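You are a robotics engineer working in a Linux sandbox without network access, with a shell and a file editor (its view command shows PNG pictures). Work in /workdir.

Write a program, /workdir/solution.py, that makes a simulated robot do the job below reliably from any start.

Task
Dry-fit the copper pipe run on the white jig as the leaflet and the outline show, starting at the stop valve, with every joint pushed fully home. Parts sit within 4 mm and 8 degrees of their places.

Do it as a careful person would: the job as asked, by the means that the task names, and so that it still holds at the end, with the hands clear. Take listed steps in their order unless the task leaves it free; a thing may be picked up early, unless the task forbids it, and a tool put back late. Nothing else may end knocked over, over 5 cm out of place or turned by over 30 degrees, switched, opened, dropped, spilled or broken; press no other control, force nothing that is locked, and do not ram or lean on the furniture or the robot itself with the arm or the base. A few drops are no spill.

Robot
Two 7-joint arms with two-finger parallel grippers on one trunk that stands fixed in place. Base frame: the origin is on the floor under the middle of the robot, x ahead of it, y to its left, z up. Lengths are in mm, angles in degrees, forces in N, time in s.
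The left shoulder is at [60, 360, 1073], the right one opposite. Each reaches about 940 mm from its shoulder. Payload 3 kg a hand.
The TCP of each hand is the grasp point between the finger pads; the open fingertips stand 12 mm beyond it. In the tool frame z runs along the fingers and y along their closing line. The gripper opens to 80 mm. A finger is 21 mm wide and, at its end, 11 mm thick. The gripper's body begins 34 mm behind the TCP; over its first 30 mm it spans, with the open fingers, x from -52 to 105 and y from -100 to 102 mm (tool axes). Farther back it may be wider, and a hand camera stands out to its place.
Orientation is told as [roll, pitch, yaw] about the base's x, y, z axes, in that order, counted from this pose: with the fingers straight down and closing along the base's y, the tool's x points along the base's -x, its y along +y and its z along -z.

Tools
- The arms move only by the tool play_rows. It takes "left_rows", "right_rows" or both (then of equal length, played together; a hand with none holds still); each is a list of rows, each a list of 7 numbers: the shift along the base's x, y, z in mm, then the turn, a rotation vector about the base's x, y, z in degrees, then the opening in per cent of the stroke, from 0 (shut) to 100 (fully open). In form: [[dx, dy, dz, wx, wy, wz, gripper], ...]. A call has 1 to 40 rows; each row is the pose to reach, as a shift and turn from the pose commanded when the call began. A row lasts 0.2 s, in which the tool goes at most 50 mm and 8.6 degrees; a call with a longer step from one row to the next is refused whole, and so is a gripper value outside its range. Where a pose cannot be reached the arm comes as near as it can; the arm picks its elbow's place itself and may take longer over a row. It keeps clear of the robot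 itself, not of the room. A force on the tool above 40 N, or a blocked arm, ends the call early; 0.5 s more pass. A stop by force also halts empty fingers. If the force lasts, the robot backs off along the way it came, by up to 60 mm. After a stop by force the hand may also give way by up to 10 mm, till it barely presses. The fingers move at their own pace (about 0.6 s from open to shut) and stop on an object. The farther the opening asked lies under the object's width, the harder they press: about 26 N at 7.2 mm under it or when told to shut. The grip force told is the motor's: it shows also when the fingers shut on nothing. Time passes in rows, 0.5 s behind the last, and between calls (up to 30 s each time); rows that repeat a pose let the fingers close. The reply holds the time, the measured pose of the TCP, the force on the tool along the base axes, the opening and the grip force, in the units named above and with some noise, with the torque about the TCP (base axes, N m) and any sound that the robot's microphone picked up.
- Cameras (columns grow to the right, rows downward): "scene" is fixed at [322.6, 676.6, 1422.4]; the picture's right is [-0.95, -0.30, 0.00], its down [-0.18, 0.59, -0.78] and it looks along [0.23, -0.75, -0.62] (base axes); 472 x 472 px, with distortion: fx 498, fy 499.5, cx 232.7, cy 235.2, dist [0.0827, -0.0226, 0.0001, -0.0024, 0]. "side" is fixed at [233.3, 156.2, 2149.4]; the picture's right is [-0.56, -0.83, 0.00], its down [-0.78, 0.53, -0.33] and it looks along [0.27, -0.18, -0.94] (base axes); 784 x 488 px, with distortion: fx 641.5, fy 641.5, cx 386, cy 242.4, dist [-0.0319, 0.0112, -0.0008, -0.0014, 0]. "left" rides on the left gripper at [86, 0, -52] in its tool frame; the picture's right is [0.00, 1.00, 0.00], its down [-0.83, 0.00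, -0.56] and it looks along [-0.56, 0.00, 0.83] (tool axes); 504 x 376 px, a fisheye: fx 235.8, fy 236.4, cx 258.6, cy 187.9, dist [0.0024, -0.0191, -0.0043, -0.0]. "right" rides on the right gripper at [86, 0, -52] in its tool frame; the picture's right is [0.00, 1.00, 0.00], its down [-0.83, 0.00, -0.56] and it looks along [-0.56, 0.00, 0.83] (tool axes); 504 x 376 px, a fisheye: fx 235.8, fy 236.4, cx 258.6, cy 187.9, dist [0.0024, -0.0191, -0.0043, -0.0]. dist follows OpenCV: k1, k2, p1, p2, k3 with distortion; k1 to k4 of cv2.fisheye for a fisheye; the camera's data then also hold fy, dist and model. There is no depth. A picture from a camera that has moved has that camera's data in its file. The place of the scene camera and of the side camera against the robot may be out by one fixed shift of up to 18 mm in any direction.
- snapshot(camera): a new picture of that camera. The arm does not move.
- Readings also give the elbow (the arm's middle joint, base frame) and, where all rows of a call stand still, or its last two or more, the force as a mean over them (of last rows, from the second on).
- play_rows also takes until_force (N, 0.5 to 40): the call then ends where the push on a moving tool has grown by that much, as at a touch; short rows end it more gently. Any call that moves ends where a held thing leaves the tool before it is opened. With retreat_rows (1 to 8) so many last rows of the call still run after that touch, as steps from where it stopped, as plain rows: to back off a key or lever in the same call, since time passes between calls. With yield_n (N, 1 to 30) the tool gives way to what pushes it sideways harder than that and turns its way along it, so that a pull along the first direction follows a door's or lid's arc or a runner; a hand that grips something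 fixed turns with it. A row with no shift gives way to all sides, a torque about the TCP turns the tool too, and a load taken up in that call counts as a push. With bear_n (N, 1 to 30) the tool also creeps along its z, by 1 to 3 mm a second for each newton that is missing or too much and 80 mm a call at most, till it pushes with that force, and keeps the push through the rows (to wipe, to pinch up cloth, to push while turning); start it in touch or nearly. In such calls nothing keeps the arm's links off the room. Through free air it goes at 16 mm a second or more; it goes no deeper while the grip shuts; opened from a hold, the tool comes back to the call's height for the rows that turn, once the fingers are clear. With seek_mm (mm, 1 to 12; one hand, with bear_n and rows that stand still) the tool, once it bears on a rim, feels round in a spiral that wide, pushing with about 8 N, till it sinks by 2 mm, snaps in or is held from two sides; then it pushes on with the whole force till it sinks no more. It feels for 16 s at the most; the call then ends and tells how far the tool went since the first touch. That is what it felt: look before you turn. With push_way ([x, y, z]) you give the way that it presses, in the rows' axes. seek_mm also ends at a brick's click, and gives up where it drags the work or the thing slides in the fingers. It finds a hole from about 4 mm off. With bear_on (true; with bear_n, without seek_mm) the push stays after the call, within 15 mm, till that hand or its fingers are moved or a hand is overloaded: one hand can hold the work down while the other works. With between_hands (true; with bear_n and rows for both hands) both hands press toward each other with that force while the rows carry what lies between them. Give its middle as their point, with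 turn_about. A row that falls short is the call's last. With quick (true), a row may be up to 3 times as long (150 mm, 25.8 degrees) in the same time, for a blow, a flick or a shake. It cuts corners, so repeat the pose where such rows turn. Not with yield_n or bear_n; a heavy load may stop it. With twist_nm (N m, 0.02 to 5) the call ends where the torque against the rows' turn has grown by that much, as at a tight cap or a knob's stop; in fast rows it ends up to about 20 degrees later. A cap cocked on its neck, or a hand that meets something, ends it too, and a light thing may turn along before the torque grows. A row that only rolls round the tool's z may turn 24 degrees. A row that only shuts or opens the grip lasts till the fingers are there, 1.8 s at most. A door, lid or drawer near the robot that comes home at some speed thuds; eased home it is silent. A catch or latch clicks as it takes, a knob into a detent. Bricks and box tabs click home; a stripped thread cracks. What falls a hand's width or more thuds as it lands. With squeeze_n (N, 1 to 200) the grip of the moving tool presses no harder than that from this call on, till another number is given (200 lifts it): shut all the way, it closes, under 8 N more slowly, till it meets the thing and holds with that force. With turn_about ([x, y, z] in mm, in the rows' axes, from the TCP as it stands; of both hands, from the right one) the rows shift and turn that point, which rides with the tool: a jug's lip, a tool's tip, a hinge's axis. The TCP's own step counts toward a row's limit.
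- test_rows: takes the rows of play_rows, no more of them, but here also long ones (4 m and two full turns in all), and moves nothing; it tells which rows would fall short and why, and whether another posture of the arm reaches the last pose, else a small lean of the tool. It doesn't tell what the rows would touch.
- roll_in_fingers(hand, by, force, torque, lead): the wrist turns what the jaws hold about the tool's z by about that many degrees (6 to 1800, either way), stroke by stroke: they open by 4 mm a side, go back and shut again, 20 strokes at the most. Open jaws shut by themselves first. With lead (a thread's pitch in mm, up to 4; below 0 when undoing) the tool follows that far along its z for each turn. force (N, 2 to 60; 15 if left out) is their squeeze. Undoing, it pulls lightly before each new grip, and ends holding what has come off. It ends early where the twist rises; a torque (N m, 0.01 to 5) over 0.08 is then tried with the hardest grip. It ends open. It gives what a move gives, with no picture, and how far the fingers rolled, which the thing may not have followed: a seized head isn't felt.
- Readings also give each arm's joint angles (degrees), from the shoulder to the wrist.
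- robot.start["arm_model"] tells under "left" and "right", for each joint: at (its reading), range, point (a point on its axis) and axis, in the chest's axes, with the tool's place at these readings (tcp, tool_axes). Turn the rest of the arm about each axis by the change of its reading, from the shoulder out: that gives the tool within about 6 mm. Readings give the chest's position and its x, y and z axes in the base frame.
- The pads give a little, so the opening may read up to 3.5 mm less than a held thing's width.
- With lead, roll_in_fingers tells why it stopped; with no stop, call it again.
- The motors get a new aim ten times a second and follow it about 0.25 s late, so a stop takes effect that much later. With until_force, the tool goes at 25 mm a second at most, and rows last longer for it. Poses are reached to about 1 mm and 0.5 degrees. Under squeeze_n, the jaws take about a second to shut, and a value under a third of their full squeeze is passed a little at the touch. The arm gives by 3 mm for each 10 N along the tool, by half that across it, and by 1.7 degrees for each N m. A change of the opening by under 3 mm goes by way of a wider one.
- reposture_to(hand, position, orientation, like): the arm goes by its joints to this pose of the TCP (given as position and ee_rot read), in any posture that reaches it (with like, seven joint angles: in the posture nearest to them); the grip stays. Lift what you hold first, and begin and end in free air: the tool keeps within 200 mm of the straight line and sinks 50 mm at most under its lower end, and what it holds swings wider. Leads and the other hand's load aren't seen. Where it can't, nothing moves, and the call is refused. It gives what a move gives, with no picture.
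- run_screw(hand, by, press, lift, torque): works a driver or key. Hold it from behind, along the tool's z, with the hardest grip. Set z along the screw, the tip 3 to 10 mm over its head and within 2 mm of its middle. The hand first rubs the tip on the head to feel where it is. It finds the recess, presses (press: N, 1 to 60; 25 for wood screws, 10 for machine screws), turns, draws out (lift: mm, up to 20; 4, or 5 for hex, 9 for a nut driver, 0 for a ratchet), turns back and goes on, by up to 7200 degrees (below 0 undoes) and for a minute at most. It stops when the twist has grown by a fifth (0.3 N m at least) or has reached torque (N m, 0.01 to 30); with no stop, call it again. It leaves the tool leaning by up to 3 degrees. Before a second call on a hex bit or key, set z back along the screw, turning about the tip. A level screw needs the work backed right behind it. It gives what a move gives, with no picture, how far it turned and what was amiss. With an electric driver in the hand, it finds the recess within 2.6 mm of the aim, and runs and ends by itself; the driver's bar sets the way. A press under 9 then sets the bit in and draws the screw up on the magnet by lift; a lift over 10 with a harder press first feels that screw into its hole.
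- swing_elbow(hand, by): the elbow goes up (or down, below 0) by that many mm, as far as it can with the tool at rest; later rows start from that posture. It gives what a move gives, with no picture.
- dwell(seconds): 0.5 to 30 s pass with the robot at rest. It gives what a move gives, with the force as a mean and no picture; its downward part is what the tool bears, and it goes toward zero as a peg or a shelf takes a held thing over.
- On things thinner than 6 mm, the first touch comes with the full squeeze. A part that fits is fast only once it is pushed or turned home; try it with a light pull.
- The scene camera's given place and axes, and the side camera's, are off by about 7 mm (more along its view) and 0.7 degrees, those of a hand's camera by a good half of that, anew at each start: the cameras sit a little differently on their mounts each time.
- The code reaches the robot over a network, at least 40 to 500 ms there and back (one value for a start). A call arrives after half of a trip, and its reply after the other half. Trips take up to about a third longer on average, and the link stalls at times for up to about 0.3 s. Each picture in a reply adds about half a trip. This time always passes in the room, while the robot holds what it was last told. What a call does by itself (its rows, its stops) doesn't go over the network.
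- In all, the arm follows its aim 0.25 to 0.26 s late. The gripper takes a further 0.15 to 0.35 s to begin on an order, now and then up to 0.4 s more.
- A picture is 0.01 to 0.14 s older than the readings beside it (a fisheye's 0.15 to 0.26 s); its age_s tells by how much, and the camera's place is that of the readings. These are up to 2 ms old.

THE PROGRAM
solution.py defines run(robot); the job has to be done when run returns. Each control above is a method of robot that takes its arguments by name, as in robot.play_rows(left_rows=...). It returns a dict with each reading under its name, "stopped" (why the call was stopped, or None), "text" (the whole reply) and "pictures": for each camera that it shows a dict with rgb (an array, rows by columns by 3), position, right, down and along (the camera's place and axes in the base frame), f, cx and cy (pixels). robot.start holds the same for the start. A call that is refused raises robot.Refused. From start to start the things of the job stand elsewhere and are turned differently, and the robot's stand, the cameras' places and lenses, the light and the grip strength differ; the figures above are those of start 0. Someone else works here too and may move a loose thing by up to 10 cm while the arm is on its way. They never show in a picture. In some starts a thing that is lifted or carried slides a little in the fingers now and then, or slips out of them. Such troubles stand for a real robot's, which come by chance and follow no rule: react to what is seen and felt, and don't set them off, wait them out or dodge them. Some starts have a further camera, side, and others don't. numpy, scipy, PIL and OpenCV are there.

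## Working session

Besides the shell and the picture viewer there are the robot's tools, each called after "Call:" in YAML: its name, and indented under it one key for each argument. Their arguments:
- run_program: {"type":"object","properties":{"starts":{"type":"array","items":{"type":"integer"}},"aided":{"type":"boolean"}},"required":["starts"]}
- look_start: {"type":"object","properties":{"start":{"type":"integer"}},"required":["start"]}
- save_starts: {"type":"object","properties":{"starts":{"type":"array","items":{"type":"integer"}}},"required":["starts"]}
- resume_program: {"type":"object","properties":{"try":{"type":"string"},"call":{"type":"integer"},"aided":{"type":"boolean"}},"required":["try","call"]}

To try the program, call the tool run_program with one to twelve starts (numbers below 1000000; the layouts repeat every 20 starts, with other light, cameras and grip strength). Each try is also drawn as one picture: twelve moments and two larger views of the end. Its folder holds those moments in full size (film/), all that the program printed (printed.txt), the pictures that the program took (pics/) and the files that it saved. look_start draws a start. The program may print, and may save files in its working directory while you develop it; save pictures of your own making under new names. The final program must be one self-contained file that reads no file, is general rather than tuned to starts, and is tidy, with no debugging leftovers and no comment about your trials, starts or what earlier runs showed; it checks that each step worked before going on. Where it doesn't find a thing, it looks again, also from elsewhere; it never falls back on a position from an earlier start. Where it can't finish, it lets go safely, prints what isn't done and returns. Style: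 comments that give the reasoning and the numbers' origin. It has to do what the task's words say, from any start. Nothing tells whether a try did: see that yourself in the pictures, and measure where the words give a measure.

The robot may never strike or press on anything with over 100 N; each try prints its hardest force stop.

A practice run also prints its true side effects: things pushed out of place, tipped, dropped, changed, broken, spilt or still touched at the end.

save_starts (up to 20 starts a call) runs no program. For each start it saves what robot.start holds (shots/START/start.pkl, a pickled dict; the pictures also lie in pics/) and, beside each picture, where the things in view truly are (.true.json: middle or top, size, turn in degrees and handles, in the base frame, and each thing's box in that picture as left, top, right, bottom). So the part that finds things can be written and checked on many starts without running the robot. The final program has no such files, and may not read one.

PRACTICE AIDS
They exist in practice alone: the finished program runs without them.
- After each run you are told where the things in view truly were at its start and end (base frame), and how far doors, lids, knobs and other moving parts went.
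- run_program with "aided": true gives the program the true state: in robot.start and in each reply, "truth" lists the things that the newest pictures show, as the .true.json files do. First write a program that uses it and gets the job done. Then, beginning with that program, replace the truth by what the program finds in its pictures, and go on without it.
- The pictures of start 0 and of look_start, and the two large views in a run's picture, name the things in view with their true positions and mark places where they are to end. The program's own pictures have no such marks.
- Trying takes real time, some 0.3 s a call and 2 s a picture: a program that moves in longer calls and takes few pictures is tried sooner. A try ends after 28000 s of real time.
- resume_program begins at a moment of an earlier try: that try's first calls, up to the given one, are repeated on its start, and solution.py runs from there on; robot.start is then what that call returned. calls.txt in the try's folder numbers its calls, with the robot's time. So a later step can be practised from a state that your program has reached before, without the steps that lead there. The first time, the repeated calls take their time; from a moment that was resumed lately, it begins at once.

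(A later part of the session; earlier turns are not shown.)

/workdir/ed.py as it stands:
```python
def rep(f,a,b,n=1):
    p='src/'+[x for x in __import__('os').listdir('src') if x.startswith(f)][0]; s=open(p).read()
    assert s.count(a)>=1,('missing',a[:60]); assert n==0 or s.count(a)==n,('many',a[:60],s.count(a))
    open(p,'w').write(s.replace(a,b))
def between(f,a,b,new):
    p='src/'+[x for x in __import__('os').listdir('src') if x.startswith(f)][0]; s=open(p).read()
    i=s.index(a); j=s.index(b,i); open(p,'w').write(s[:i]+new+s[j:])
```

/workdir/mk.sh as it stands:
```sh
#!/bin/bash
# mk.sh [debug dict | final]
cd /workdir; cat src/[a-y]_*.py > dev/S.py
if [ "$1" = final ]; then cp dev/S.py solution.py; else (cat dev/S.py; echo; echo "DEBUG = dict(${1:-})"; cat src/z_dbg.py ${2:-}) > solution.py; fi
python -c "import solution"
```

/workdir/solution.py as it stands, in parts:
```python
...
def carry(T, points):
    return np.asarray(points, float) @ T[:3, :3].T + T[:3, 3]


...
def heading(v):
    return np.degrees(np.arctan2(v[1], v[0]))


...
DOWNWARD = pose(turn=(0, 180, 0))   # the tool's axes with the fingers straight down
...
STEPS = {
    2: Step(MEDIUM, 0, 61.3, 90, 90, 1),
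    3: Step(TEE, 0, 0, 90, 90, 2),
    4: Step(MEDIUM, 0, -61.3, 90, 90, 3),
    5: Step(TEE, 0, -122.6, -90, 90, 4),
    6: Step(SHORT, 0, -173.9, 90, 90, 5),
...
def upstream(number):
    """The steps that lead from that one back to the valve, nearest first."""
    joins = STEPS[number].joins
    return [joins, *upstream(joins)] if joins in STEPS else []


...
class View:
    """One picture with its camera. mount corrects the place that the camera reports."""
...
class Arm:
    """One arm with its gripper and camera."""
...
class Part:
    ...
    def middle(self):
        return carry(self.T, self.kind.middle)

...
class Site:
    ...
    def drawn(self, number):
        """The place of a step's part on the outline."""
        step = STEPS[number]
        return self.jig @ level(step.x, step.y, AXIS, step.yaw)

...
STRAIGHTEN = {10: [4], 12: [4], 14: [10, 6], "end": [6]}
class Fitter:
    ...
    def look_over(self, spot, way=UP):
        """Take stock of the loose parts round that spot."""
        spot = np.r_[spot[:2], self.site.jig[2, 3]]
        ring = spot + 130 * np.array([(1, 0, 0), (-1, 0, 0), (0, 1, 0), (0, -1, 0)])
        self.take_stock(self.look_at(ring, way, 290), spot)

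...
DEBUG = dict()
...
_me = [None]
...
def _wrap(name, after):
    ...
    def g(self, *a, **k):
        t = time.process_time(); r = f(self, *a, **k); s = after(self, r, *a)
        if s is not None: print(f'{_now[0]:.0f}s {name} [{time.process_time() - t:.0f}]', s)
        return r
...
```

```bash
                tool = site.drawn(number) @ tool_pose((x, 0, 0), side, pitch, roll) @ pose((0, 0, -6))
                options.append((plus(*(site.cost(arm, tool, gap, obstacles) for gap in (22, 22 + SPARE)),
                                     lean(tool) / 10, 3 * (arm is not self.arm),
                                     abs(wrap(tool_yaw(tool) - tool_yaw(arm.aim))) / 180), arm, tool))
        if not cheapest(options):
            raise Trouble(f"the fingers don't get round the {kind.name}")
        _, arm, tool = cheapest(options)
        self.use(arm)
        arm.opening = 22 + SPARE
        self.travel(tool @ pose((0, 0, -45)))
        self.grip(tool, 22, kind.name)
        arm.release(22 + 7)
        part.T = shifted(site.drawn(number), site.way(number) * (site.astray(number, part.T[:3, 3]) @ site.way(number)))

    # ---- the sequence

    def fit_part(self, number):
        """Bring one part from wherever it lies into its joint."""
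        kind, site = STEPS[number].kind, self.site
        for _ in range(4):      # more than one round only if it is laid down for a new grip
            self.search(kind)
            part = min((p for p in site.loose if p.kind is kind),
                       key=lambda p: norm(p.middle() - carry(site.jig, (*RELAY, 0))))
            self.focus = part.middle()
            self.measure(part)
            arm, grasp, tool, relay = self.plan(part, number)
            self.pick(part, number, arm, grasp, tool)
            if relay is None:
                return self.insert(number)
            self.lay_down(relay)
        raise Trouble(f"no grip takes the {kind.name} to its place")

    def seat(self, number):
        """Press till the joint looks shut, or nearly so and a press gains nothing more.

        The end of a line is pressed in any case: that shuts all the joints along it.
        """
        gap = self.inspect(number)
        for force in (10, 14, 20):
            if gap < 1 and (force > 10 or line_end(number) != number):
                return
            self.press(number, force)
            before, gap = gap, self.inspect(number)
            if gap < 1 or before - .4 < gap < 2:
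                return
        self.give_up(number)
        raise Trouble(f"the {STEPS[number].kind.name} won't go home")

    def do_step(self, number, again):
        """One step of the leaflet; again says that an earlier try at it went wrong."""
        site, joins = self.site, STEPS[number].joins
        if again:
            self.put_aside()
            self.look_over(self.focus)
        if number not in site.placed:
            pipes = [n for n in upstream(number) if STEPS[n].kind.is_pipe]
            for pipe in STRAIGHTEN.get(number, pipes[:again and number == 0]):
                with suppress(Trouble):     # it only helps: the joint is looked for where it is
                    self.straighten(pipe)
            if joins in site.placed and (again or number in STRAIGHTEN or joins != number - 1):
                if self.inspect(joins) > 3:
                    self.seat(line_end(joins) if line_end(joins) in site.placed else joins)
            self.fit_part(number)
        self.seat(number)

    def assemble(self):
        """Always work on the first step that isn't known to be done."""
        troubles, again = Counter(), False
        while waiting := [n for n in STEPS if n not in self.seated]:
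            number = waiting[0]
            try:
                self.do_step(number, again)
                self.seated.add(number)
                again = False
            except Trouble as trouble:
                print(f"Step {number}: {trouble}.")
                troubles[number] += 1
                again = True
                if troubles[number] > 7:
                    raise

    def finish(self):
        """Later pushes can ease earlier joints and shift the run: check it all, and mend it."""
        site = self.site
        fittings = [n for n, step in STEPS.items() if not step.kind.is_pipe]
        ends, pipes = [7], STRAIGHTEN["end"]
        for _ in range(4):
            for pipe in pipes:
                with suppress(Trouble):
                    self.straighten(pipe)
            for end in ends:
                self.press(end)
            gaps = {n: self.inspect(n) for n in fittings}
            offs = {n: max(norm(site.astray(n, site.drawn(n)[:3, 3])),
                           norm(turn_between(site.drawn(n), site.placed[n].T)) / 2) for n in fittings}
            ends = sorted({line_end(n) for n in fittings if gaps[n] > 1.2}, reverse=True)
            pipes = sorted({p for n in fittings if offs[n] > 2.7
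                            for p in [p for p in upstream(n) if STEPS[p].kind.is_pipe][:2]})
            if not ends and not pipes:
                break
        self.seated -= {n for n in fittings if gaps[n] > 2 or offs[n] > 4}

    def run(self):
        try:
            self.survey_jig()
            self.survey_table()
            self.assemble()
            self.finish()
        except (Trouble, Lost) as trouble:
            print(f"Stopped: {trouble}.")
            with suppress(Trouble):
                self.put_aside()
        with suppress(Trouble):
            self.park()
        missing = [f"{n} ({step.kind.name})" for n, step in STEPS.items() if n not in self.seated]
        print("Not done: step " + ", ".join(missing) if missing else "The run is fitted and checked.")


def run(robot):
    Fitter(robot).run()
EOF
cat > /tmp/e.py <<'EOF'
from ed import *
rep('a','from collections import Counter, namedtuple\n','from collections import Counter, namedtuple\nfrom contextlib import suppress\n')
rep('a','"""A part is nowhere to be seen."""','"""Something that the job needs is nowhere to be seen."""')
rep('f','''    def middle(self):
        return carry(self.T, self.kind.middle)
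''','''    def middle(self):
        return carry(self.T, self.kind.middle)

    def points(self, scale=1):
        """Some points on it, spread out from its middle by that factor."""
        return self.middle() + scale * (carry(self.T, self.kind.cloud[::5]) - self.middle())
''')
rep('g','''def approach(site, arm, kind, goal, way, held, width, obstacles):
    """Cost, tool pose at home and the mm left to go, for pushing a part home along way.
''','''def approach(site, arm, number, held, width, obstacles):
    """Cost, tool pose at home and the mm left to go, for pushing a step's part home.
''')
rep('g','''    options = []
    for home in (S @ held for S in likenesses(kind, goal)):''','''    kind, way, options = STEPS[number].kind, site.way(number), []
    for home in (S @ held for S in likenesses(kind, site.goal(number))):''')
rep('d','''def straight_edge(where, position):''','''# ------------------------------------------------------------------ the table

def straight_edge(where, position):''')
s=open('src/d_jig.py').read().rstrip()+'''


def table_map(view, table, materials, height=0):
    """Where the view shows those materials, at that height over the table's frame.

    Returns the mask, and the x of its rows and the y of its columns in that frame.
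    """
    x, y = np.arange(-300, 401, 2), np.arange(-850, 151, 2)
    share, seen = view.plan(np.max([view.share(m) for m in materials], 0),
                            table @ pose((50, -350, height)), (350, 500), 2)
    return cv2.morphologyEx(np.uint8(seen & (share > .5)), cv2.MORPH_OPEN, np.ones((3, 3))), x, y


def find_board(view, table):
    """The kit board's pose and size, and the wall behind it as a point and a normal."""
    felt, x, y = table_map(view, table, ["felt"])
    if felt.sum() < 1000:
        raise Trouble("the table isn't in sight")
    rows, cols = np.nonzero(felt)
    wood = table_map(view, table, ["wood", "copper"], TABLE_TO_KIT)[0]
    wood[:rows.min()] = wood[:, :cols.min()] = 0    # the floor and the wall are brownish too
    wood = cv2.morphologyEx(wood, cv2.MORPH_OPEN, np.ones((9, 9)))
    blob = max(cv2.findContours(wood, cv2.RETR_EXTERNAL, cv2.CHAIN_APPROX_NONE)[0],
               key=cv2.contourArea, default=None)
    if blob is None or cv2.contourArea(blob) < 100 * 100:
        raise Trouble("the kit board isn't in sight")
    rim = np.float32(np.c_[x[blob[:, 0, 1]], y[blob[:, 0, 0]]])
    centre, size, angle = cv2.minAreaRect(rim)
    # The felt ends at the wall, but the board may hide that end: only rows that get as far count.
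    rows = np.flatnonzero(felt.any(1))
    ends = y[felt[rows].argmax(1)]
    far = ends < rim[:, 1].min() + 12
    offset, slope = straight_edge(x[rows[far]], ends[far]) if far.sum() > 15 else (rim[:, 1].min(), 0)
    wall = carry(table, (0, offset, 0)), table[:3, :3] @ unit(np.array([-slope, 1, 0]))
    return table @ level(*centre, TABLE_TO_KIT, angle), np.array(size), wall


def find_leaflet(view, table):
    """The face of the leaflet beyond the jig, as a list of one point and normal, or of none."""
    paper, x, y = table_map(view, table, ["paper"])
    felt = table_map(view, table, ["felt"])[0]
    paper[x < PLATE[1][0] + 20] = 0
    foot = paper.argmax(0)
    # its foot stands on the felt, which a pale wall or a finger in the picture doesn't
    cols = np.flatnonzero((foot > 0) & (felt[foot - 5, np.arange(len(y))] > 0))
    if len(cols) < 40:
        return []
    offset, slope = straight_edge(y[cols], x[foot[cols]])
    # it stands as a tent 193 mm deep and 265 mm high, so it leans back by 20 degrees
    return [(carry(table, (offset, 0, 0)), table[:3, :3] @ unit(np.array([-1, slope, .36])))]


'''
open('src/d_jig.py','w').write(s)
EOF
python /tmp/e.py; ./mk.sh; cat > dev/w1.py <<'EOF'
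import sys;sys.path.insert(0,'dev')
import S; from dbg import *
import re
for name in sys.argv[1:]:
    V,L=load(S,name); c=[e for e in L if e['who']=='cal'][0]; jig=c['r'][0]; table=jig@S.pose((0,0,-12))
    n=len(pickle.load(open(sorted(glob.glob(f'runs/{name}*'))[-1]+'/log.pkl','rb'))[0]); ims=[]
    for i in range(n):
        v=V[i]
        if v.data['model']=='fisheye' and v.place[2,3]>1020 and len(v.hand) and not np.allclose(v.place,v.reported) and len(ims)<2:
            b,size,wall=S.find_board(v,table); lf=S.find_leaflet(v,table)
            print(name,i,show(S,S.inv(jig)@b),size.round(),[(S.carry(S.inv(jig),p).round().tolist(),nn.round(3).tolist()) for p,nn in [wall,*lf]])
            ims.append(v.data['rgb'])
    sheet(ims,2,f'v/w_{name}.png')
EOF
python dev/w1.py 014_start0 014_start4 012_start4
```

```text
014_start0 22 [-23.0, -497.0, 2.0, 0.0, 0.0, 90.0] [350. 306.] [([0.0, -687.0, -12.0], [-0.011, 1.0, 0.0]), ([214.0, 0.0, -12.0], [-0.938, 0.079, 0.338])]
014_start0 23 [-22.0, -498.0, 2.0, 0.0, 0.0, 90.0] [360. 308.] [([0.0, -686.0, -12.0], [-0.011, 1.0, 0.0]), ([216.0, 0.0, -12.0], [-0.938, 0.079, 0.338])]
014_start4 22 [4.74, -464.76, 2.0, 0.0, 0.0, 86.82] [347. 308.] [([0.0, -684.0, -12.0], [0.001, 1.0, 0.0]), ([194.0, 0.0, -12.0], [-0.94, -0.032, 0.339])]
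014_start4 23 [2.22, -462.63, 2.0, 0.0, 0.0, 88.03] [335. 307.] [([0.0, -687.0, -12.0], [-0.009, 1.0, 0.0]), ([196.0, -0.0, -12.0], [-0.941, -0.028, 0.339])]
012_start4 18 [3.96, -464.77, 2.0, 0.0, 0.0, 87.4] [346. 307.] [([0.0, -682.0, -12.0], [0.004, 1.0, 0.0]), ([195.0, 0.0, -12.0], [-0.941, -0.029, 0.339])]
012_start4 19 [4.41, -461.96, 2.0, 0.0, 0.0, 87.83] [335. 308.] [([0.0, -686.0, -12.0], [0.004, 1.0, 0.0]), ([197.0, 0.0, -12.0], [-0.941, -0.024, 0.339])]
```

View /workdir/v/w_014_start0.png

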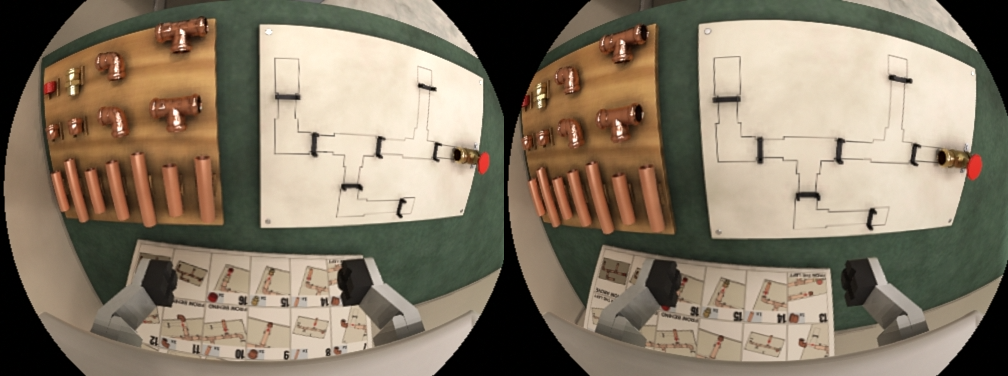

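```bash
cd /workdir && cat > src/z_dbg.py <<'EOF'

# ===== development hooks
import pickle, time, traceback, sys
LOG = []; _me = [None]; _truth = [[]]
def _fmt(T): return np.r_[T[:3, 3], Rotation.from_matrix(T[:3, :3]).as_euler('xyz', degrees=True)].round(1).tolist()
def _fmt_tool(T): return _fmt(T @ DOWNWARD)
def _s(a):
    if isinstance(a, np.ndarray): return str(_fmt(a) if a.shape == (4, 4) else a.round(1).tolist()).replace(',', '')
    return f'{a:.2f}' if isinstance(a, (float, np.floating)) else str(a)
def _true_of(kind, point):
    key = kind.name.split()[0] if kind.is_pipe else kind.name.split()[-1]
    c = [t for t in _truth[0] if key in t['name'].split() and 'centre' in t]
    return min(c, key=lambda t: norm(np.array(t['centre']) - point), default=None)
_out = open('trace.txt', 'w')
def say(*a): print(*map(_s, a), file=_out, flush=True)
def note(*a):
    extra = []; me = _me[0]
    if a[0] == 'hold':
        T = me.arm.tool @ inv(me.grasp); t = _true_of(me.held.kind, carry(T, me.held.kind.middle)); extra = ['#', len(LOG) - 4]
        if t: extra += ['true', (np.array(t['centre']) - carry(T, me.held.kind.middle)) @ me.arm.tool[:3, :3], t['tilt']]
    if a[0] == 'seen':
        k = STEPS[a[1]].kind; m = carry(me.site.drawn(a[1]), k.middle); t = _true_of(k, m); extra = ['#', len(LOG) - 3]
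        if t: extra += ['true', np.array(t['centre']) - m, t['yaw'] % 90]
    say('  ', *a, *extra)
_print = print
def print(*a, **k):
    _print(*a, **k)
    if 'file' not in k: say(f'{_now[0]:.0f}s PRINT', *a)
_now = [0, 0]; _last = ['']
_read = Arm.read
def _r(self, reply):
    _read(self, reply); _now[0] = reply['time']; _last[0] = reply['text']
    ex = [k for k in reply if 'lean' in k or 'sound' in k or 'heard' in k]
    if ex: say('   !!', reply['time'], {k: reply[k] for k in ex})
    if DEBUG.get('calls'): say('      .', reply['time'], self.side[0], _fmt_tool(self.tool), self.width, reply[self.side + '_force'], (self.stopped or '')[:70], self.elbow.round())
Arm.read = _r
_vinit = View.__init__
VIEWS = []
def _vi(self, *a, **k):
    _vinit(self, *a, **k); self.id = len(VIEWS); VIEWS.append((a, k))
View.__init__ = _vi
_fit = fit
def fit(kind, start, views, others, pivot, spread, reach=6):
    T, q = _fit(kind, start, views, others, pivot, spread, reach)
    f = sys._getframe(1)
    while f.f_code.co_name.startswith('<'): f = f.f_back
    who = f.f_code.co_name
    if who != 'take_stock':
        LOG.append(dict(who=who, kind=kind.name, start=start, views=[v.id for v in views], others=[np.float32(o) for o in others], pivot=pivot, spread=spread, reach=reach, T=T, q=q, t=_now[0]))
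        if who in ('pick',): say('   pick #', len(LOG) - 1, q, inv(pivot) @ T @ inv(start) @ pivot)
    return T, q
def _wrap(name, after):
    f = getattr(Fitter, name)
    def g(self, *a, **k):
        t = time.process_time(); r = f(self, *a, **k); s = after(self, r, *a)
        say(f'{_now[0]:.0f}s {name} [{time.process_time() - t:.0f}]', *s)
        return r
    setattr(Fitter, name, g)
def _meas(s, r, p):
    t = _true_of(p.kind, p.middle())
    return (p.kind.name, p.T, LOG[-1]['q'], '#', len(LOG) - 1, *(['true', np.array(t['centre']) - p.middle(), t['yaw'], t['tilt']] if t else []))
_wrap('survey_jig', lambda s, r: (s.site.jig, *[x for a in s.arms for x in (a.mount, a.white.round(2).tolist())]))
_wrap('survey_table', lambda s, r: (*[x for p, n in s.site.walls for x in (carry(inv(s.site.jig), p), n.round(2).tolist())], inv(s.site.jig) @ s.site.boards[1][0], s.site.boards[1][2]))
_wrap('take_stock', lambda s, r, *a: [len(s.site.loose) + len(s.site.placed), 'v', len(VIEWS) - 1] + [f'{p.kind.name[:4]}({p.T[0,3]:.0f},{p.T[1,3]:.0f},{heading(p.T[:3,0]):.0f})' for p in s.site.loose])
_wrap('measure', _meas)
_wrap('plan', lambda s, r, p, n: (n, r[0].side, r[1].tool @ DOWNWARD, 'at', r[2] @ DOWNWARD, *(['relay', r[3] @ DOWNWARD] if r[3] is not None else [])))
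_wrap('grip', lambda s, r, *a: [s.arm.width])
_wrap('insert', lambda s, r, n: [n])
_wrap('straighten', lambda s, r, n: [n, s.arm.side])
_wrap('finish', lambda s, r: [])
_cal = calibrate
def calibrate(jig, shots):
    r = _cal(jig, shots); say('cal', jig, [s[0] for s in shots]); LOG.append(dict(who='cal', jig=jig, shots=shots, r=r)); return r
class _Robot:
    def __init__(self, robot): self.__dict__['r'] = robot
    def __getattr__(self, k): return getattr(self.r, k)
    def snapshot(self, **k):
        r = self.r.snapshot(**k); t = r.get('truth') or []
        _truth[0] = t if isinstance(t, list) else [x for v in t.values() for x in v]
        return r
def run(robot):
    try:
        _me[0] = Fitter(_Robot(robot)); _me[0].run()
    except Exception as e:
        print(repr(e), [(f.name, f.lineno) for f in traceback.extract_tb(e.__traceback__)][2:]); print(_last[0][:300])
    finally: pickle.dump((VIEWS, LOG), open('log.pkl', 'wb'))
EOF
python - <<'EOF'
from ed import *
rep('h','''            pipes = [n for n in upstream(number) if STEPS[n].kind.is_pipe]
            for pipe in STRAIGHTEN.get(number, pipes[:again and number == 0]):''','''            for pipe in STRAIGHTEN.get(number, []):''')
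EOF
./mk.sh; python -m pyflakes solution.py 2>/dev/null | head; grep -n truth runs/00[1-5]*/solution.py | head -5
```

```text
runs/004_start0/solution.py:12:            {k:v for k,v in r.items() if k not in('text','pictures','truth','stopped','time') and not k.startswith(('left','right','chest'))})
runs/004_start0/solution.py:26:        r=s.robot.snapshot(camera=h); s.pics.append(dict(pic=r['pictures'][h],cam=h,tag=tag,r={k:v for k,v in s.r.items() if k not in('pictures','arm_model')},truth=r.get('truth')))
runs/005_start10/solution.py:12:            {k:v for k,v in r.items() if k not in('text','pictures','truth','stopped','time') and not k.startswith(('left','right','chest'))})
runs/005_start10/solution.py:26:        r=s.robot.snapshot(camera=h); s.pics.append(dict(pic=r['pictures'][h],cam=h,tag=tag,r={k:v for k,v in s.r.items() if k not in('pictures','arm_model')},truth=r.get('truth')))
runs/005_start10/solution.py:41:    def truth(s,cam='scene'):
```

Call:
run_program:
  starts: [4,0,3,19]
  aided: true

```text
start 4: the program ran to its end; ended at 1676 s after 1044 calls; force stops 1, the hardest at 40 N; side effects: none; picture: runs/016_start4/film.png
truly, at the start (base frame, mm): medium copper pipe middle [602.0, -353.0, 765.0], turned -93.0 degrees; beaded copper tee middle [497.0, -231.0, 769.0], turned -93.0 degrees; medium copper pipe middle [609.0, -203.0, 765.0], turned -93.0 degrees; beaded copper tee middle [414.0, -227.0, 769.0], turned -93.0 degrees; short copper pipe middle [596.0, -503.0, 765.0], turned -93.0 degrees; beaded copper elbow middle [492.0, -330.0, 769.0], turned -93.0 degrees; long copper pipe middle [598.0, -453.0, 765.0], turned -93.0 degrees; copper stop end middle [487.0, -414.0, 769.0], turned -93.0 degrees;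 short copper pipe middle [607.0, -253.0, 765.0], turned -93.0 degrees; beaded copper elbow middle [409.0, -326.0, 769.0], turned -93.0 degrees; long copper pipe middle [604.0, -303.0, 765.0], turned -93.0 degrees; copper stop end middle [484.0, -480.0, 769.0], turned -93.0 degrees; short copper pipe middle [600.0, -403.0, 765.0], turned -93.0 degrees; brass tap adaptor middle [413.0, -411.0, 768.0], turned -93.0 degrees; thread cap middle [404.0, -477.0, 767.0], turned -93.0 degrees; copper kit board middle [514.0, -349.0, 750.0], turned -93.0 degrees
truly, at the end (base frame, mm): medium copper pipe middle [512.0, 49.0, 766.0], turned 0.0 degrees; beaded copper tee middle [521.0, -13.0, 767.0], turned -90.0 degrees; medium copper pipe middle [512.0, 172.0, 766.0], turned 0.0 degrees; beaded copper tee middle [503.0, 111.0, 767.0], turned 90.0 degrees; short copper pipe middle [401.0, 1.0, 763.0], turned -90.0 degrees; beaded copper elbow middle [492.0, -329.0, 769.0], turned -93.0 degrees; long copper pipe middle [378.0, -52.0, 763.0], turned -88.0 degrees; copper stop end middle [390.0, 111.0, 766.0], turned 90.0 degrees; short copper pipe middle [511.0, -64.0, 766.0], turned -1.0 degrees; beaded copper elbow middle [502.0, -107.0, 766.0], turned 89.0 degrees; long copper pipe middle [441.0, 111.0, 766.0], turned -90.0 degrees; copper stop end middle [484.0, -480.0, 769.0], turned -93.0 degrees; short copper pipe middle [563.0, -13.0, 766.0], turned -90.0 degrees; brass tap adaptor middle [414.0, -410.0, 768.0], turned -92.0 degrees; thread cap middle [404.0, -476.0, 767.0], turned -92.0 degrees; copper kit board middle [514.0, -349.0, 750.0], turned -93.0 degrees
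Step 9: the fingers shut to 34 mm on the stop end.
Step 10: the right arm didn't get there: stopped in row 3 (right hand): the force on the tool passed its limit at 40 N (the readings are from after the stop); the commanded pose is now the measured one.
Step 10: the short pipe has slid in the fingers.
Step 10: the short pipe has slid in the fingers.
Step 10: the short pipe has slid in the fingers.
Step 10: the right arm didn't get there: out of reach.
Step 10: the short pipe has slid in the fingers.
Step 10: the short pipe has slid in the fingers.
Step 10: the short pipe has slid in the fingers.
Stopped: the short pipe has slid in the fingers.
Not done: step 10 (short pipe), 11 (elbow), 12 (long pipe), 13 (stop end), 14 (short pipe), 15 (adaptor), 16 (thread cap)

start 0: the program ran to its end; ended at 523 s after 276 calls; force stops 0; side effects: none; picture: runs/016_start0/film.png
truly, at the start (base frame, mm): medium copper pipe middle [726.0, -328.0, 765.0], turned -90.0 degrees; beaded copper tee middle [615.0, -210.0, 769.0], turned -90.0 degrees; medium copper pipe middle [726.0, -178.0, 765.0], turned -90.0 degrees; beaded copper tee middle [510.0, -200.0, 769.0], turned -90.0 degrees; short copper pipe middle [726.0, -478.0, 765.0], turned -90.0 degrees; beaded copper elbow middle [615.0, -309.0, 769.0], turned -90.0 degrees; long copper pipe middle [726.0, -428.0, 765.0], turned -90.0 degrees; copper stop end middle [614.0, -394.0, 769.0], turned -90.0 degrees; short copper pipe middle [726.0, -228.0, 765.0], turned -90.0 degrees; beaded copper elbow middle [532.0, -309.0, 769.0], turned -90.0 degrees; long copper pipe middle [726.0, -278.0, 765.0], turned -90.0 degrees; copper stop end middle [613.0, -460.0, 769.0], turned -90.0 degrees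; short copper pipe middle [726.0, -378.0, 765.0], turned -90.0 degrees; brass tap adaptor middle [539.0, -394.0, 768.0], turned -90.0 degrees; thread cap middle [533.0, -460.0, 767.0], turned -90.0 degrees; copper kit board middle [638.0, -328.0, 750.0], turned -90.0 degrees
truly, at the end (base frame, mm): medium copper pipe middle [726.0, -328.0, 765.0], turned -90.0 degrees; beaded copper tee middle [615.0, -210.0, 769.0], turned -90.0 degrees; medium copper pipe middle [662.0, 222.0, 766.0], turned 0.0 degrees; beaded copper tee middle [653.0, 161.0, 767.0], turned 89.0 degrees; short copper pipe middle [726.0, -478.0, 765.0], turned -90.0 degrees; beaded copper elbow middle [615.0, -309.0, 769.0], turned -90.0 degrees; long copper pipe middle [726.0, -428.0, 765.0], turned -90.0 degrees; copper stop end middle [613.0, -394.0, 769.0], turned -90.0 degrees; short copper pipe middle [726.0, -228.0, 765.0], turned -90.0 degrees; beaded copper elbow middle [532.0, -309.0, 769.0], turned -90.0 degrees; long copper pipe middle [726.0, -278.0, 765.0], turned -90.0 degrees; copper stop end middle [613.0, -460.0, 769.0], turned -90.0 degrees; short copper pipe middle [726.0, -378.0, 765.0], turned -90.0 degrees; brass tap adaptor middle [539.0, -394.0, 768.0], turned -90.0 degrees; thread cap middle [533.0, -460.0, 767.0], turned -90.0 degrees; copper kit board middle [638.0, -328.0, 750.0], turned -90.0 degrees
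Step 4: the left arm didn't get there: out of reach.
Step 4: the left arm didn't get there: out of reach.
Step 4: the left arm didn't get there: out of reach.
Step 4: the left arm didn't get there: out of reach.
Step 4: the left arm didn't get there: out of reach.
Step 4: the left arm didn't get there: out of reach.
Step 4: the left arm didn't get there: out of reach.
Step 4: the left arm didn't get there: out of reach.
Stopped: the left arm didn't get there: out of reach.
Not done: step 4 (medium pipe), 5 (tee), 6 (short pipe), 7 (elbow), 8 (long pipe), 9 (stop end), 10 (short pipe), 11 (elbow), 12 (long pipe), 13 (stop end), 14 (short pipe), 15 (adaptor), 16 (thread cap)

start 3: the program ran to its end; ended at 674 s after 371 calls; force stops 0; side effects: none; picture: runs/016_start3/film.png
truly, at the start (base frame, mm): medium copper pipe middle [632.0, -449.0, 765.0], turned -85.0 degrees; beaded copper tee middle [511.0, -371.0, 769.0], turned 170.0 degrees; medium copper pipe middle [619.0, -300.0, 765.0], turned -85.0 degrees; beaded copper tee middle [429.0, -348.0, 769.0], turned -85.0 degrees; short copper pipe middle [645.0, -599.0, 765.0], turned -85.0 degrees; beaded copper elbow middle [520.0, -440.0, 769.0], turned -85.0 degrees; long copper pipe middle [641.0, -549.0, 765.0], turned -85.0 degrees; copper stop end middle [526.0, -525.0, 769.0], turned -85.0 degrees; short copper pipe middle [624.0, -350.0, 765.0], turned -85.0 degrees; beaded copper elbow middle [438.0, -447.0, 769.0], turned -85.0 degrees; long copper pipe middle [628.0, -399.0, 765.0], turned -85.0 degrees; copper stop end middle [532.0, -590.0, 769.0], turned -85.0 degrees; short copper pipe middle [637.0, -499.0, 765.0], turned -85.0 degrees; brass tap adaptor middle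 [453.0, -531.0, 768.0], turned -85.0 degrees; thread cap middle [452.0, -597.0, 767.0], turned -85.0 degrees; copper kit board middle [545.0, -457.0, 750.0], turned -85.0 degrees
truly, at the end (base frame, mm): medium copper pipe middle [561.0, -50.0, 766.0], turned -180.0 degrees; beaded copper tee middle [511.0, -372.0, 769.0], turned 170.0 degrees; medium copper pipe middle [562.0, 72.0, 766.0], turned 180.0 degrees; beaded copper tee middle [552.0, 11.0, 767.0], turned 90.0 degrees; short copper pipe middle [645.0, -599.0, 765.0], turned -85.0 degrees; beaded copper elbow middle [520.0, -440.0, 769.0], turned -85.0 degrees; long copper pipe middle [641.0, -549.0, 765.0], turned -85.0 degrees; copper stop end middle [526.0, -525.0, 769.0], turned -85.0 degrees; short copper pipe middle [624.0, -350.0, 765.0], turned -85.0 degrees; beaded copper elbow middle [438.0, -447.0, 769.0], turned -85.0 degrees; long copper pipe middle [628.0, -399.0, 765.0], turned -85.0 degrees; copper stop end middle [532.0, -590.0, 769.0], turned -85.0 degrees; short copper pipe middle [637.0, -499.0, 765.0], turned -85.0 degrees; brass tap adaptor middle [453.0, -531.0, 768.0], turned -85.0 degrees; thread cap middle [451.0, -597.0, 767.0], turned -85.0 degrees; copper kit board middle [545.0, -457.0, 750.0], turned -85.0 degrees
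Step 2: the medium pipe has slid in the fingers.
Step 4: the medium pipe has slid in the fingers.
Step 4: the medium pipe has left the fingers.
Step 5: the left arm didn't get there: out of reach.
Step 5: the left arm didn't get there: out of reach.
Step 5: the left arm didn't get there: out of reach.
Step 5: the left arm didn't get there: out of reach.
Step 5: the left arm didn't get there: out of reach.
Step 5: the left arm didn't get there: out of reach.
Step 5: the left arm didn't get there: out of reach.
Step 5: the left arm didn't get there: out of reach.
Stopped: the left arm didn't get there: out of reach.
Not done: step 5 (tee), 6 (short pipe), 7 (elbow), 8 (long pipe), 9 (stop end), 10 (short pipe), 11 (elbow), 12 (long pipe), 13 (stop end), 14 (short pipe), 15 (adaptor), 16 (thread cap)

start 19: the program ran to its end; ended at 400 s after 198 calls; force stops 0; side effects: none; picture: runs/016_start19/film.png
truly, at the start (base frame, mm): medium copper pipe middle [791.0, -330.0, 765.0], turned -93.0 degrees; beaded copper tee middle [702.0, -187.0, 769.0], turned 109.0 degrees; medium copper pipe middle [800.0, -180.0, 765.0], turned -93.0 degrees; beaded copper tee middle [605.0, -201.0, 769.0], turned -93.0 degrees; short copper pipe middle [783.0, -479.0, 765.0], turned -93.0 degrees; beaded copper elbow middle [682.0, -305.0, 769.0], turned -93.0 degrees; long copper pipe middle [786.0, -430.0, 765.0], turned -93.0 degrees; copper stop end middle [676.0, -389.0, 769.0], turned -93.0 degrees; short copper pipe middle [797.0, -230.0, 765.0], turned -93.0 degrees; beaded copper elbow middle [601.0, -284.0, 770.0], turned 129.0 degrees; long copper pipe middle [794.0, -280.0, 765.0], turned -93.0 degrees; copper stop end middle [672.0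, -455.0, 769.0], turned -93.0 degrees; short copper pipe middle [789.0, -380.0, 765.0], turned -93.0 degrees; brass tap adaptor middle [602.0, -385.0, 768.0], turned -93.0 degrees; thread cap middle [591.0, -450.0, 767.0], turned -93.0 degrees; copper kit board middle [704.0, -325.0, 750.0], turned -93.0 degrees
truly, at the end (base frame, mm): medium copper pipe middle [791.0, -330.0, 765.0], turned -93.0 degrees; beaded copper tee middle [702.0, -187.0, 769.0], turned 109.0 degrees; medium copper pipe middle [620.0, 47.0, 763.0], turned -90.0 degrees; beaded copper tee middle [605.0, -201.0, 769.0], turned -93.0 degrees; short copper pipe middle [783.0, -479.0, 765.0], turned -93.0 degrees; beaded copper elbow middle [682.0, -305.0, 769.0], turned -93.0 degrees; long copper pipe middle [786.0, -430.0, 765.0], turned -93.0 degrees; copper stop end middle [676.0, -389.0, 769.0], turned -93.0 degrees; short copper pipe middle [797.0, -230.0, 765.0], turned -93.0 degrees; beaded copper elbow middle [601.0, -284.0, 770.0], turned 129.0 degrees; long copper pipe middle [794.0, -280.0, 765.0], turned -93.0 degrees; copper stop end middle [672.0, -455.0, 769.0], turned -93.0 degrees; short copper pipe middle [789.0, -380.0, 765.0], turned -93.0 degrees; brass tap adaptor middle [602.0, -385.0, 768.0], turned -93.0 degrees; thread cap middle [591.0, -450.0, 767.0], turned -93.0 degrees; copper kit board middle [704.0, -325.0, 750.0], turned -93.0 degrees
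Step 2: the right arm didn't get there: stopped in row 12 (right hand): the arm was blocked (forearm on something outside); the commanded pose is now the measured one.
Step 2: the right arm didn't get there: stopped in row 14 (right hand): the arm was blocked (forearm on something outside); the commanded pose is now the measured one.
Step 2: the right arm didn't get there: stopped in row 14 (right hand): the arm was blocked (forearm on something outside); the commanded pose is now the measured one.
Step 2: the right arm didn't get there: stopped in row 14 (right hand): the arm was blocked (forearm on something outside); the commanded pose is now the measured one.
Step 2: the right arm didn't get there: stopped in row 12 (right hand): the arm was blocked; the commanded pose is now the measured one.
Step 2: the right arm didn't get there: stopped in row 15 (right hand): the arm was blocked; the commanded pose is now the measured one.
Step 2: the right arm didn't get there: stopped in row 15 (right hand): the arm was blocked (forearm on something outside); the commanded pose is now the measured one.
Step 2: the right arm didn't get there: stopped in row 14 (right hand): the arm was blocked (forearm on something outside); the commanded pose is now the measured one.
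Stopped: the right arm didn't get there: stopped in row 14 (right hand): the arm was blocked (forearm on something outside); the commanded pose is now the measured one.
Not done: step 2 (medium pipe), 3 (tee), 4 (medium pipe), 5 (tee), 6 (short pipe), 7 (elbow), 8 (long pipe), 9 (stop end), 10 (short pipe), 11 (elbow), 12 (long pipe), 13 (stop end), 14 (short pipe), 15 (adaptor), 16 (thread cap)
```

```bash
cd /workdir; for s in 0 19; do echo == $s; grep -v PRINT runs/016_start$s/trace.txt | cut -c1-190 | head -42; done
```

```text
== 0
cal [664.0 156.0 752.0 0.0 0.0 0.0] [0, 0, 0, 0, 0, 0, 0, 0, 0, 1, 1, 1, 1, 1, 1, 1, 1, 1]
113s survey_jig [9] [662.0 160.7 751.2 0.0 0.0 0.1] [0.9 -3.7 -3.6 -0.3 0.4 0.3] [1.08, 1.0, 0.88] [0.4 3.9 3.2 -0.2 0.2 -0.3] [1.09, 1.0, 0.87]
134s take_stock [9] 15 v 23 long(726,-429,-0) medi(727,-329,-0) long(726,-279,0) shor(726,-229,0) shor(726,-479,-1) shor(726,-379,-0) medi(727,-179,0) elbo(606,-301,-89) elbo(523,-301,-90) s
134s survey_table [9] [0.0 -686.0 -12.0] [-0.0, 1.0, 0.0] [214.8 0.0 -12.0] [-0.94, 0.08, 0.34] [-23.0 -491.0 2.0 0.0 0.0 90.0] [167.0 153.0]
156s measure [1] medium pipe [725.8 -178.7 764.2 0.0 0.0 -0.0] 0.85 # 2 true [0.2 0.7 0.8] -90.00 90
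156s plan [2] 2 right [-39.9 0.0 4.9 0.0 -10.0 0.0] at [685.9 -178.7 769.2 0.0 -10.0 -0.0]
   pick # 3 0.99 [0.9 0.3 0.0 0.0 -0.0 0.2]
175s grip [0] 20.60
   hold 0.78 2.22 [-1.1 0.4 2.7 -0.0 -0.0 0.3] # 4 true [0.3 0.0 0.9] 90
   tight [1.2 0.4 0.7 0.0 0.5 0.3]
     stop [19.0 0.1 0.6] [-1.9 1.6 1.8]
   in [19.0 -0.0 0.5] 0
216s insert [1] 2
   seen 2 0.95 gap 0.96 [0.8 -1.0 -0.0 0.0 -0.0 0.5] # 9 true [0.1 0.0 0.3] 1.00
237s measure [1] tee [501.6 -201.6 767.7 0.0 -0.0 -89.7] 0.80 # 13 true [-0.8 1.5 1.3] -90.00 0
237s plan [1] 3 left [-0.0 29.0 3.4 0.0 -0.0 90.0] at [530.6 -201.4 771.1 -0.0 -0.0 0.3]
   pick # 14 0.54 [-1.2 1.1 0.0 -0.0 0.0 0.2]
271s grip [0] 28.80
   hold 0.81 1.11 [1.1 0.0 -0.1 -0.4 -0.4 -0.0] # 15 true [1.5 -0.1 -0.6] 0
   tight [1.0 0.0 0.1 -0.2 -0.2 0.1]
     stop [21.0 0.7 -0.1] [0.1 2.8 -5.2]
   in [21.2 0.9 -0.2] 0
317s insert [1] 3
   seen 3 0.74 gap -0.30 [0.8 0.3 -0.1 -0.0 0.1 -0.6] # 20 true [0.2 0.3 1.3] 89.00
337s take_stock [7] 14 v 35 elbo(523,-301,-90) thre(533,-460,0) adap(540,-394,179) medi(726,-328,-0) long(726,-279,-0) shor(726,-378,0) long(727,-428,-0) stop(613,-394,-7) elbo(605,-300,-90)
   seen 3 0.74 gap -0.41 [0.8 0.4 -0.0 0.0 -0.0 -0.6] # 23 true [0.2 0.3 1.3] 89.00
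364s take_stock [7] 14 v 38 elbo(523,-301,-90) thre(533,-460,0) adap(540,-394,179) long(727,-428,-0) long(727,-278,-0) medi(726,-328,0) shor(726,-378,-0) stop(615,-393,-92) elbo(605,-301,-89
   seen 3 0.71 gap -0.41 [1.3 0.4 -0.0 0.0 -0.0 -0.4] # 26 true [0.2 0.3 1.3] 89.00
391s take_stock [7] 14 v 41 elbo(523,-301,-90) thre(533,-460,0) adap(540,-394,179) shor(726,-378,0) long(727,-428,-0) medi(726,-328,-0) long(727,-278,-0) stop(614,-395,83) elbo(605,-300,-89)
   seen 3 0.75 gap -0.37 [0.9 0.4 -0.0 -0.0 -0.0 -0.6] # 29 true [0.2 0.3 1.3] 89.00
417s take_stock [7] 14 v 44 elbo(523,-301,-90) thre(533,-460,0) adap(540,-394,179) shor(726,-378,0) long(727,-428,-0) medi(726,-328,-0) long(727,-278,-0) elbo(606,-300,-89) stop(615,-394,-94
   seen 3 0.75 gap -0.33 [0.9 0.3 -0.1 0.0 0.0 -0.8] # 32 true [0.2 0.3 1.3] 89.00
444s take_stock [7] 14 v 47 elbo(523,-301,-90) thre(533,-460,0) adap(540,-394,179) medi(726,-329,0) long(727,-279,-0) long(727,-428,-0) shor(726,-378,0) elbo(605,-301,-88) stop(613,-394,-8) 
   seen 3 0.69 gap -0.62 [1.0 0.6 -0.0 0.0 0.0 -0.4] # 35 true [0.2 0.3 1.3] 89.00
470s take_stock [8] 14 v 50 elbo(523,-301,-90) thre(533,-460,0) adap(540,-394,179) long(727,-428,-0) medi(727,-328,-0) shor(726,-378,-0) long(727,-279,-0) stop(614,-393,-83) elbo(606,-301,-8
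   seen 3 0.80 gap -0.46 [1.0 0.5 -0.0 -0.0 -0.0 -0.6] # 38 true [0.2 0.3 1.3] 89.00
498s take_stock [8] 14 v 53 elbo(523,-301,-90) thre(533,-460,0) adap(540,-394,179) long(727,-428,-0) shor(726,-378,-0) long(727,-278,-0) medi(726,-328,-0) stop(615,-393,-91) elbo(605,-301,-8
   seen 3 0.72 gap -0.62 [1.1 0.6 -0.0 0.1 -0.1 -0.4] # 41 true [0.2 0.3 1.3] 89.00
== 19
cal [716.0 158.0 752.0 0.0 0.0 0.0] [0, 0, 0, 0, 0, 0, 0, 0, 0, 1, 1, 1, 1, 1, 1, 1, 1, 1]
113s survey_jig [10] [712.2 160.8 751.3 0.0 0.0 0.0] [1.3 -4.3 -5.3 0.0 0.1 0.2] [1.0, 1.0, 0.91] [3.1 1.4 7.6 0.1 0.1 0.2] [1.01, 1.0, 0.9]
135s take_stock [8] 15 v 23 long(786,-430,176) shor(789,-381,177) shor(798,-231,177) long(795,-281,177) medi(792,-331,-3) shor(783,-480,176) medi(801,-181,-3) thre(592,-451,173) elbo(673,-29
135s survey_table [8] [0.0 -688.0 -12.0] [-0.0, 1.0, 0.0] [210.1 0.0 -12.0] [-0.94, 0.09, 0.34] [-7.2 -487.4 2.0 0.0 0.0 87.1] [167.5 153.2]
158s measure [1] medium pipe [799.9 -181.0 764.3 0.0 -0.0 -3.2] 0.90 # 2 true [0.1 1.0 0.7] -93.00 90
158s plan [13] 2 right [-39.0 -0.0 3.4 0.0 -0.0 180.0] at [761.0 -178.8 767.6 -0.0 0.0 176.8] relay [583.3 47.7 765.7 0.0 -0.0 180.0]
   pick # 3 0.91 [2.6 -0.1 0.0 0.0 0.0 -0.0]
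191s grip [0] 20.70
217s measure [1] medium pipe [620.4 45.8 762.3 -0.0 -0.0 0.4] 0.97 # 5 true [-0.4 1.2 0.7] -90.00 90
217s plan [4] 2 left [39.9 0.0 4.9 0.0 10.0 0.0] at [660.3 46.1 767.2 -0.0 10.0 0.4]
   !! 234.20 {'the right forearm leant on something, up to 59 N': ''}
239s take_stock [1] 15 v 29 long(786,-430,176) shor(789,-381,177) shor(798,-231,177) long(795,-281,177) medi(792,-331,-3) shor(783,-480,176) thre(592,-451,173) elbo(673,-296,-92) elbo(614,-2
247s measure [1] medium pipe [620.3 46.3 762.3 0.0 -0.0 0.4] 0.97 # 7 true [-0.3 0.7 0.7] -90.00 90
247s plan [3] 2 left [39.9 0.0 4.9 0.0 10.0 0.0] at [660.2 46.6 767.2 0.0 10.0 0.4]
   !! 256.90 {'the right forearm leant on something, up to 72 N': ''}
261s take_stock [1] 15 v 32 long(786,-430,176) shor(789,-381,177) shor(798,-231,177) long(795,-281,177) medi(792,-331,-3) shor(783,-480,176) thre(592,-451,173) elbo(673,-296,-92) elbo(614,-2
270s measure [1] medium pipe [620.4 46.3 762.4 -0.0 -0.0 0.4] 0.97 # 9 true [-0.4 0.7 0.6] -90.00 90
270s plan [4] 2 left [39.9 0.0 4.9 0.0 10.0 0.0] at [660.2 46.6 767.3 -0.0 10.0 0.4]
   !! 280.40 {'the right forearm leant on something, up to 135 N': ''}
285s take_stock [1] 15 v 35 long(786,-430,176) shor(789,-381,177) shor(798,-231,177) long(795,-281,177) medi(792,-331,-3) shor(783,-480,176) thre(592,-451,173) elbo(673,-296,-92) elbo(614,-2
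293s measure [1] medium pipe [620.3 46.4 762.3 -0.0 -0.0 0.4] 0.97 # 11 true [-0.3 0.6 0.7] -90.00 90
293s plan [3] 2 left [39.9 0.0 4.9 0.0 10.0 0.0] at [660.1 46.7 767.3 -0.0 10.0 0.4]
   !! 303.20 {'the right forearm leant on something, up to 39 N': ''}
308s take_stock [1] 15 v 38 long(786,-430,176) shor(789,-381,177) shor(798,-231,177) long(795,-281,177) medi(792,-331,-3) shor(783,-480,176) thre(592,-451,173) elbo(673,-296,-92) elbo(614,-2
316s measure [1] medium pipe [620.2 46.4 762.3 0.0 -0.0 0.4] 0.97 # 13 true [-0.2 0.6 0.7] -90.00 90
316s plan [3] 2 left [39.9 0.0 4.9 0.0 10.0 0.0] at [660.0 46.7 767.2 0.0 10.0 0.4]
   !! 326.10 {'the right forearm leant on something, up to 30 N': ''}
331s take_stock [1] 15 v 41 long(786,-430,176) shor(789,-381,177) shor(798,-231,177) long(795,-281,177) medi(792,-331,-3) shor(783,-480,176) thre(592,-451,173) elbo(673,-296,-92) elbo(614,-2
339s measure [1] medium pipe [620.3 46.4 762.3 -0.0 -0.0 0.4] 0.97 # 15 true [-0.3 0.6 0.7] -90.00 90
339s plan [4] 2 left [39.9 0.0 4.9 0.0 10.0 0.0] at [660.2 46.7 767.3 -0.0 10.0 0.4]
   !! 351.70 {'the right forearm leant on something, up to 69 N': ''}
356s take_stock [1] 15 v 44 long(786,-430,176) shor(789,-381,177) shor(798,-231,177) long(795,-281,177) medi(792,-331,-3) shor(783,-480,176) thre(592,-451,173) elbo(673,-296,-92) elbo(614,-2
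365s measure [1] medium pipe [620.4 46.5 762.4 -0.0 -0.0 0.4] 0.97 # 17 true [-0.4 0.5 0.6] -90.00 90
365s plan [4] 2 left [39.9 0.0 4.9 0.0 10.0 0.0] at [660.3 46.8 767.4 -0.0 10.0 0.4]
   !! 374.40 {'the right forearm leant on something, up to 57 N': ''}
   !! 377.80 {'the right forearm leant on something, up to 17 N': ''}
379s take_stock [1] 15 v 47 long(786,-430,176) shor(789,-381,177) shor(798,-231,177) long(795,-281,177) medi(792,-331,-3) shor(783,-480,176) thre(592,-451,173) elbo(673,-296,-92) elbo(614,-2
387s measure [1] medium pipe [620.3 46.5 762.3 -0.0 -0.0 0.4] 0.97 # 19 true [-0.3 0.5 0.7] -90.00 90
387s plan [4] 2 left [39.9 0.0 4.9 0.0 10.0 0.0] at [660.2 46.7 767.3 -0.0 10.0 0.4]
   !! 396.80 {'the right forearm leant on something, up to 35 N': ''}
   !! 398.30 {'the right forearm leant on something, up to 17 N': ''}
   !! 399.50 {'the right forearm leant on something, up to 57 N': ''}
```

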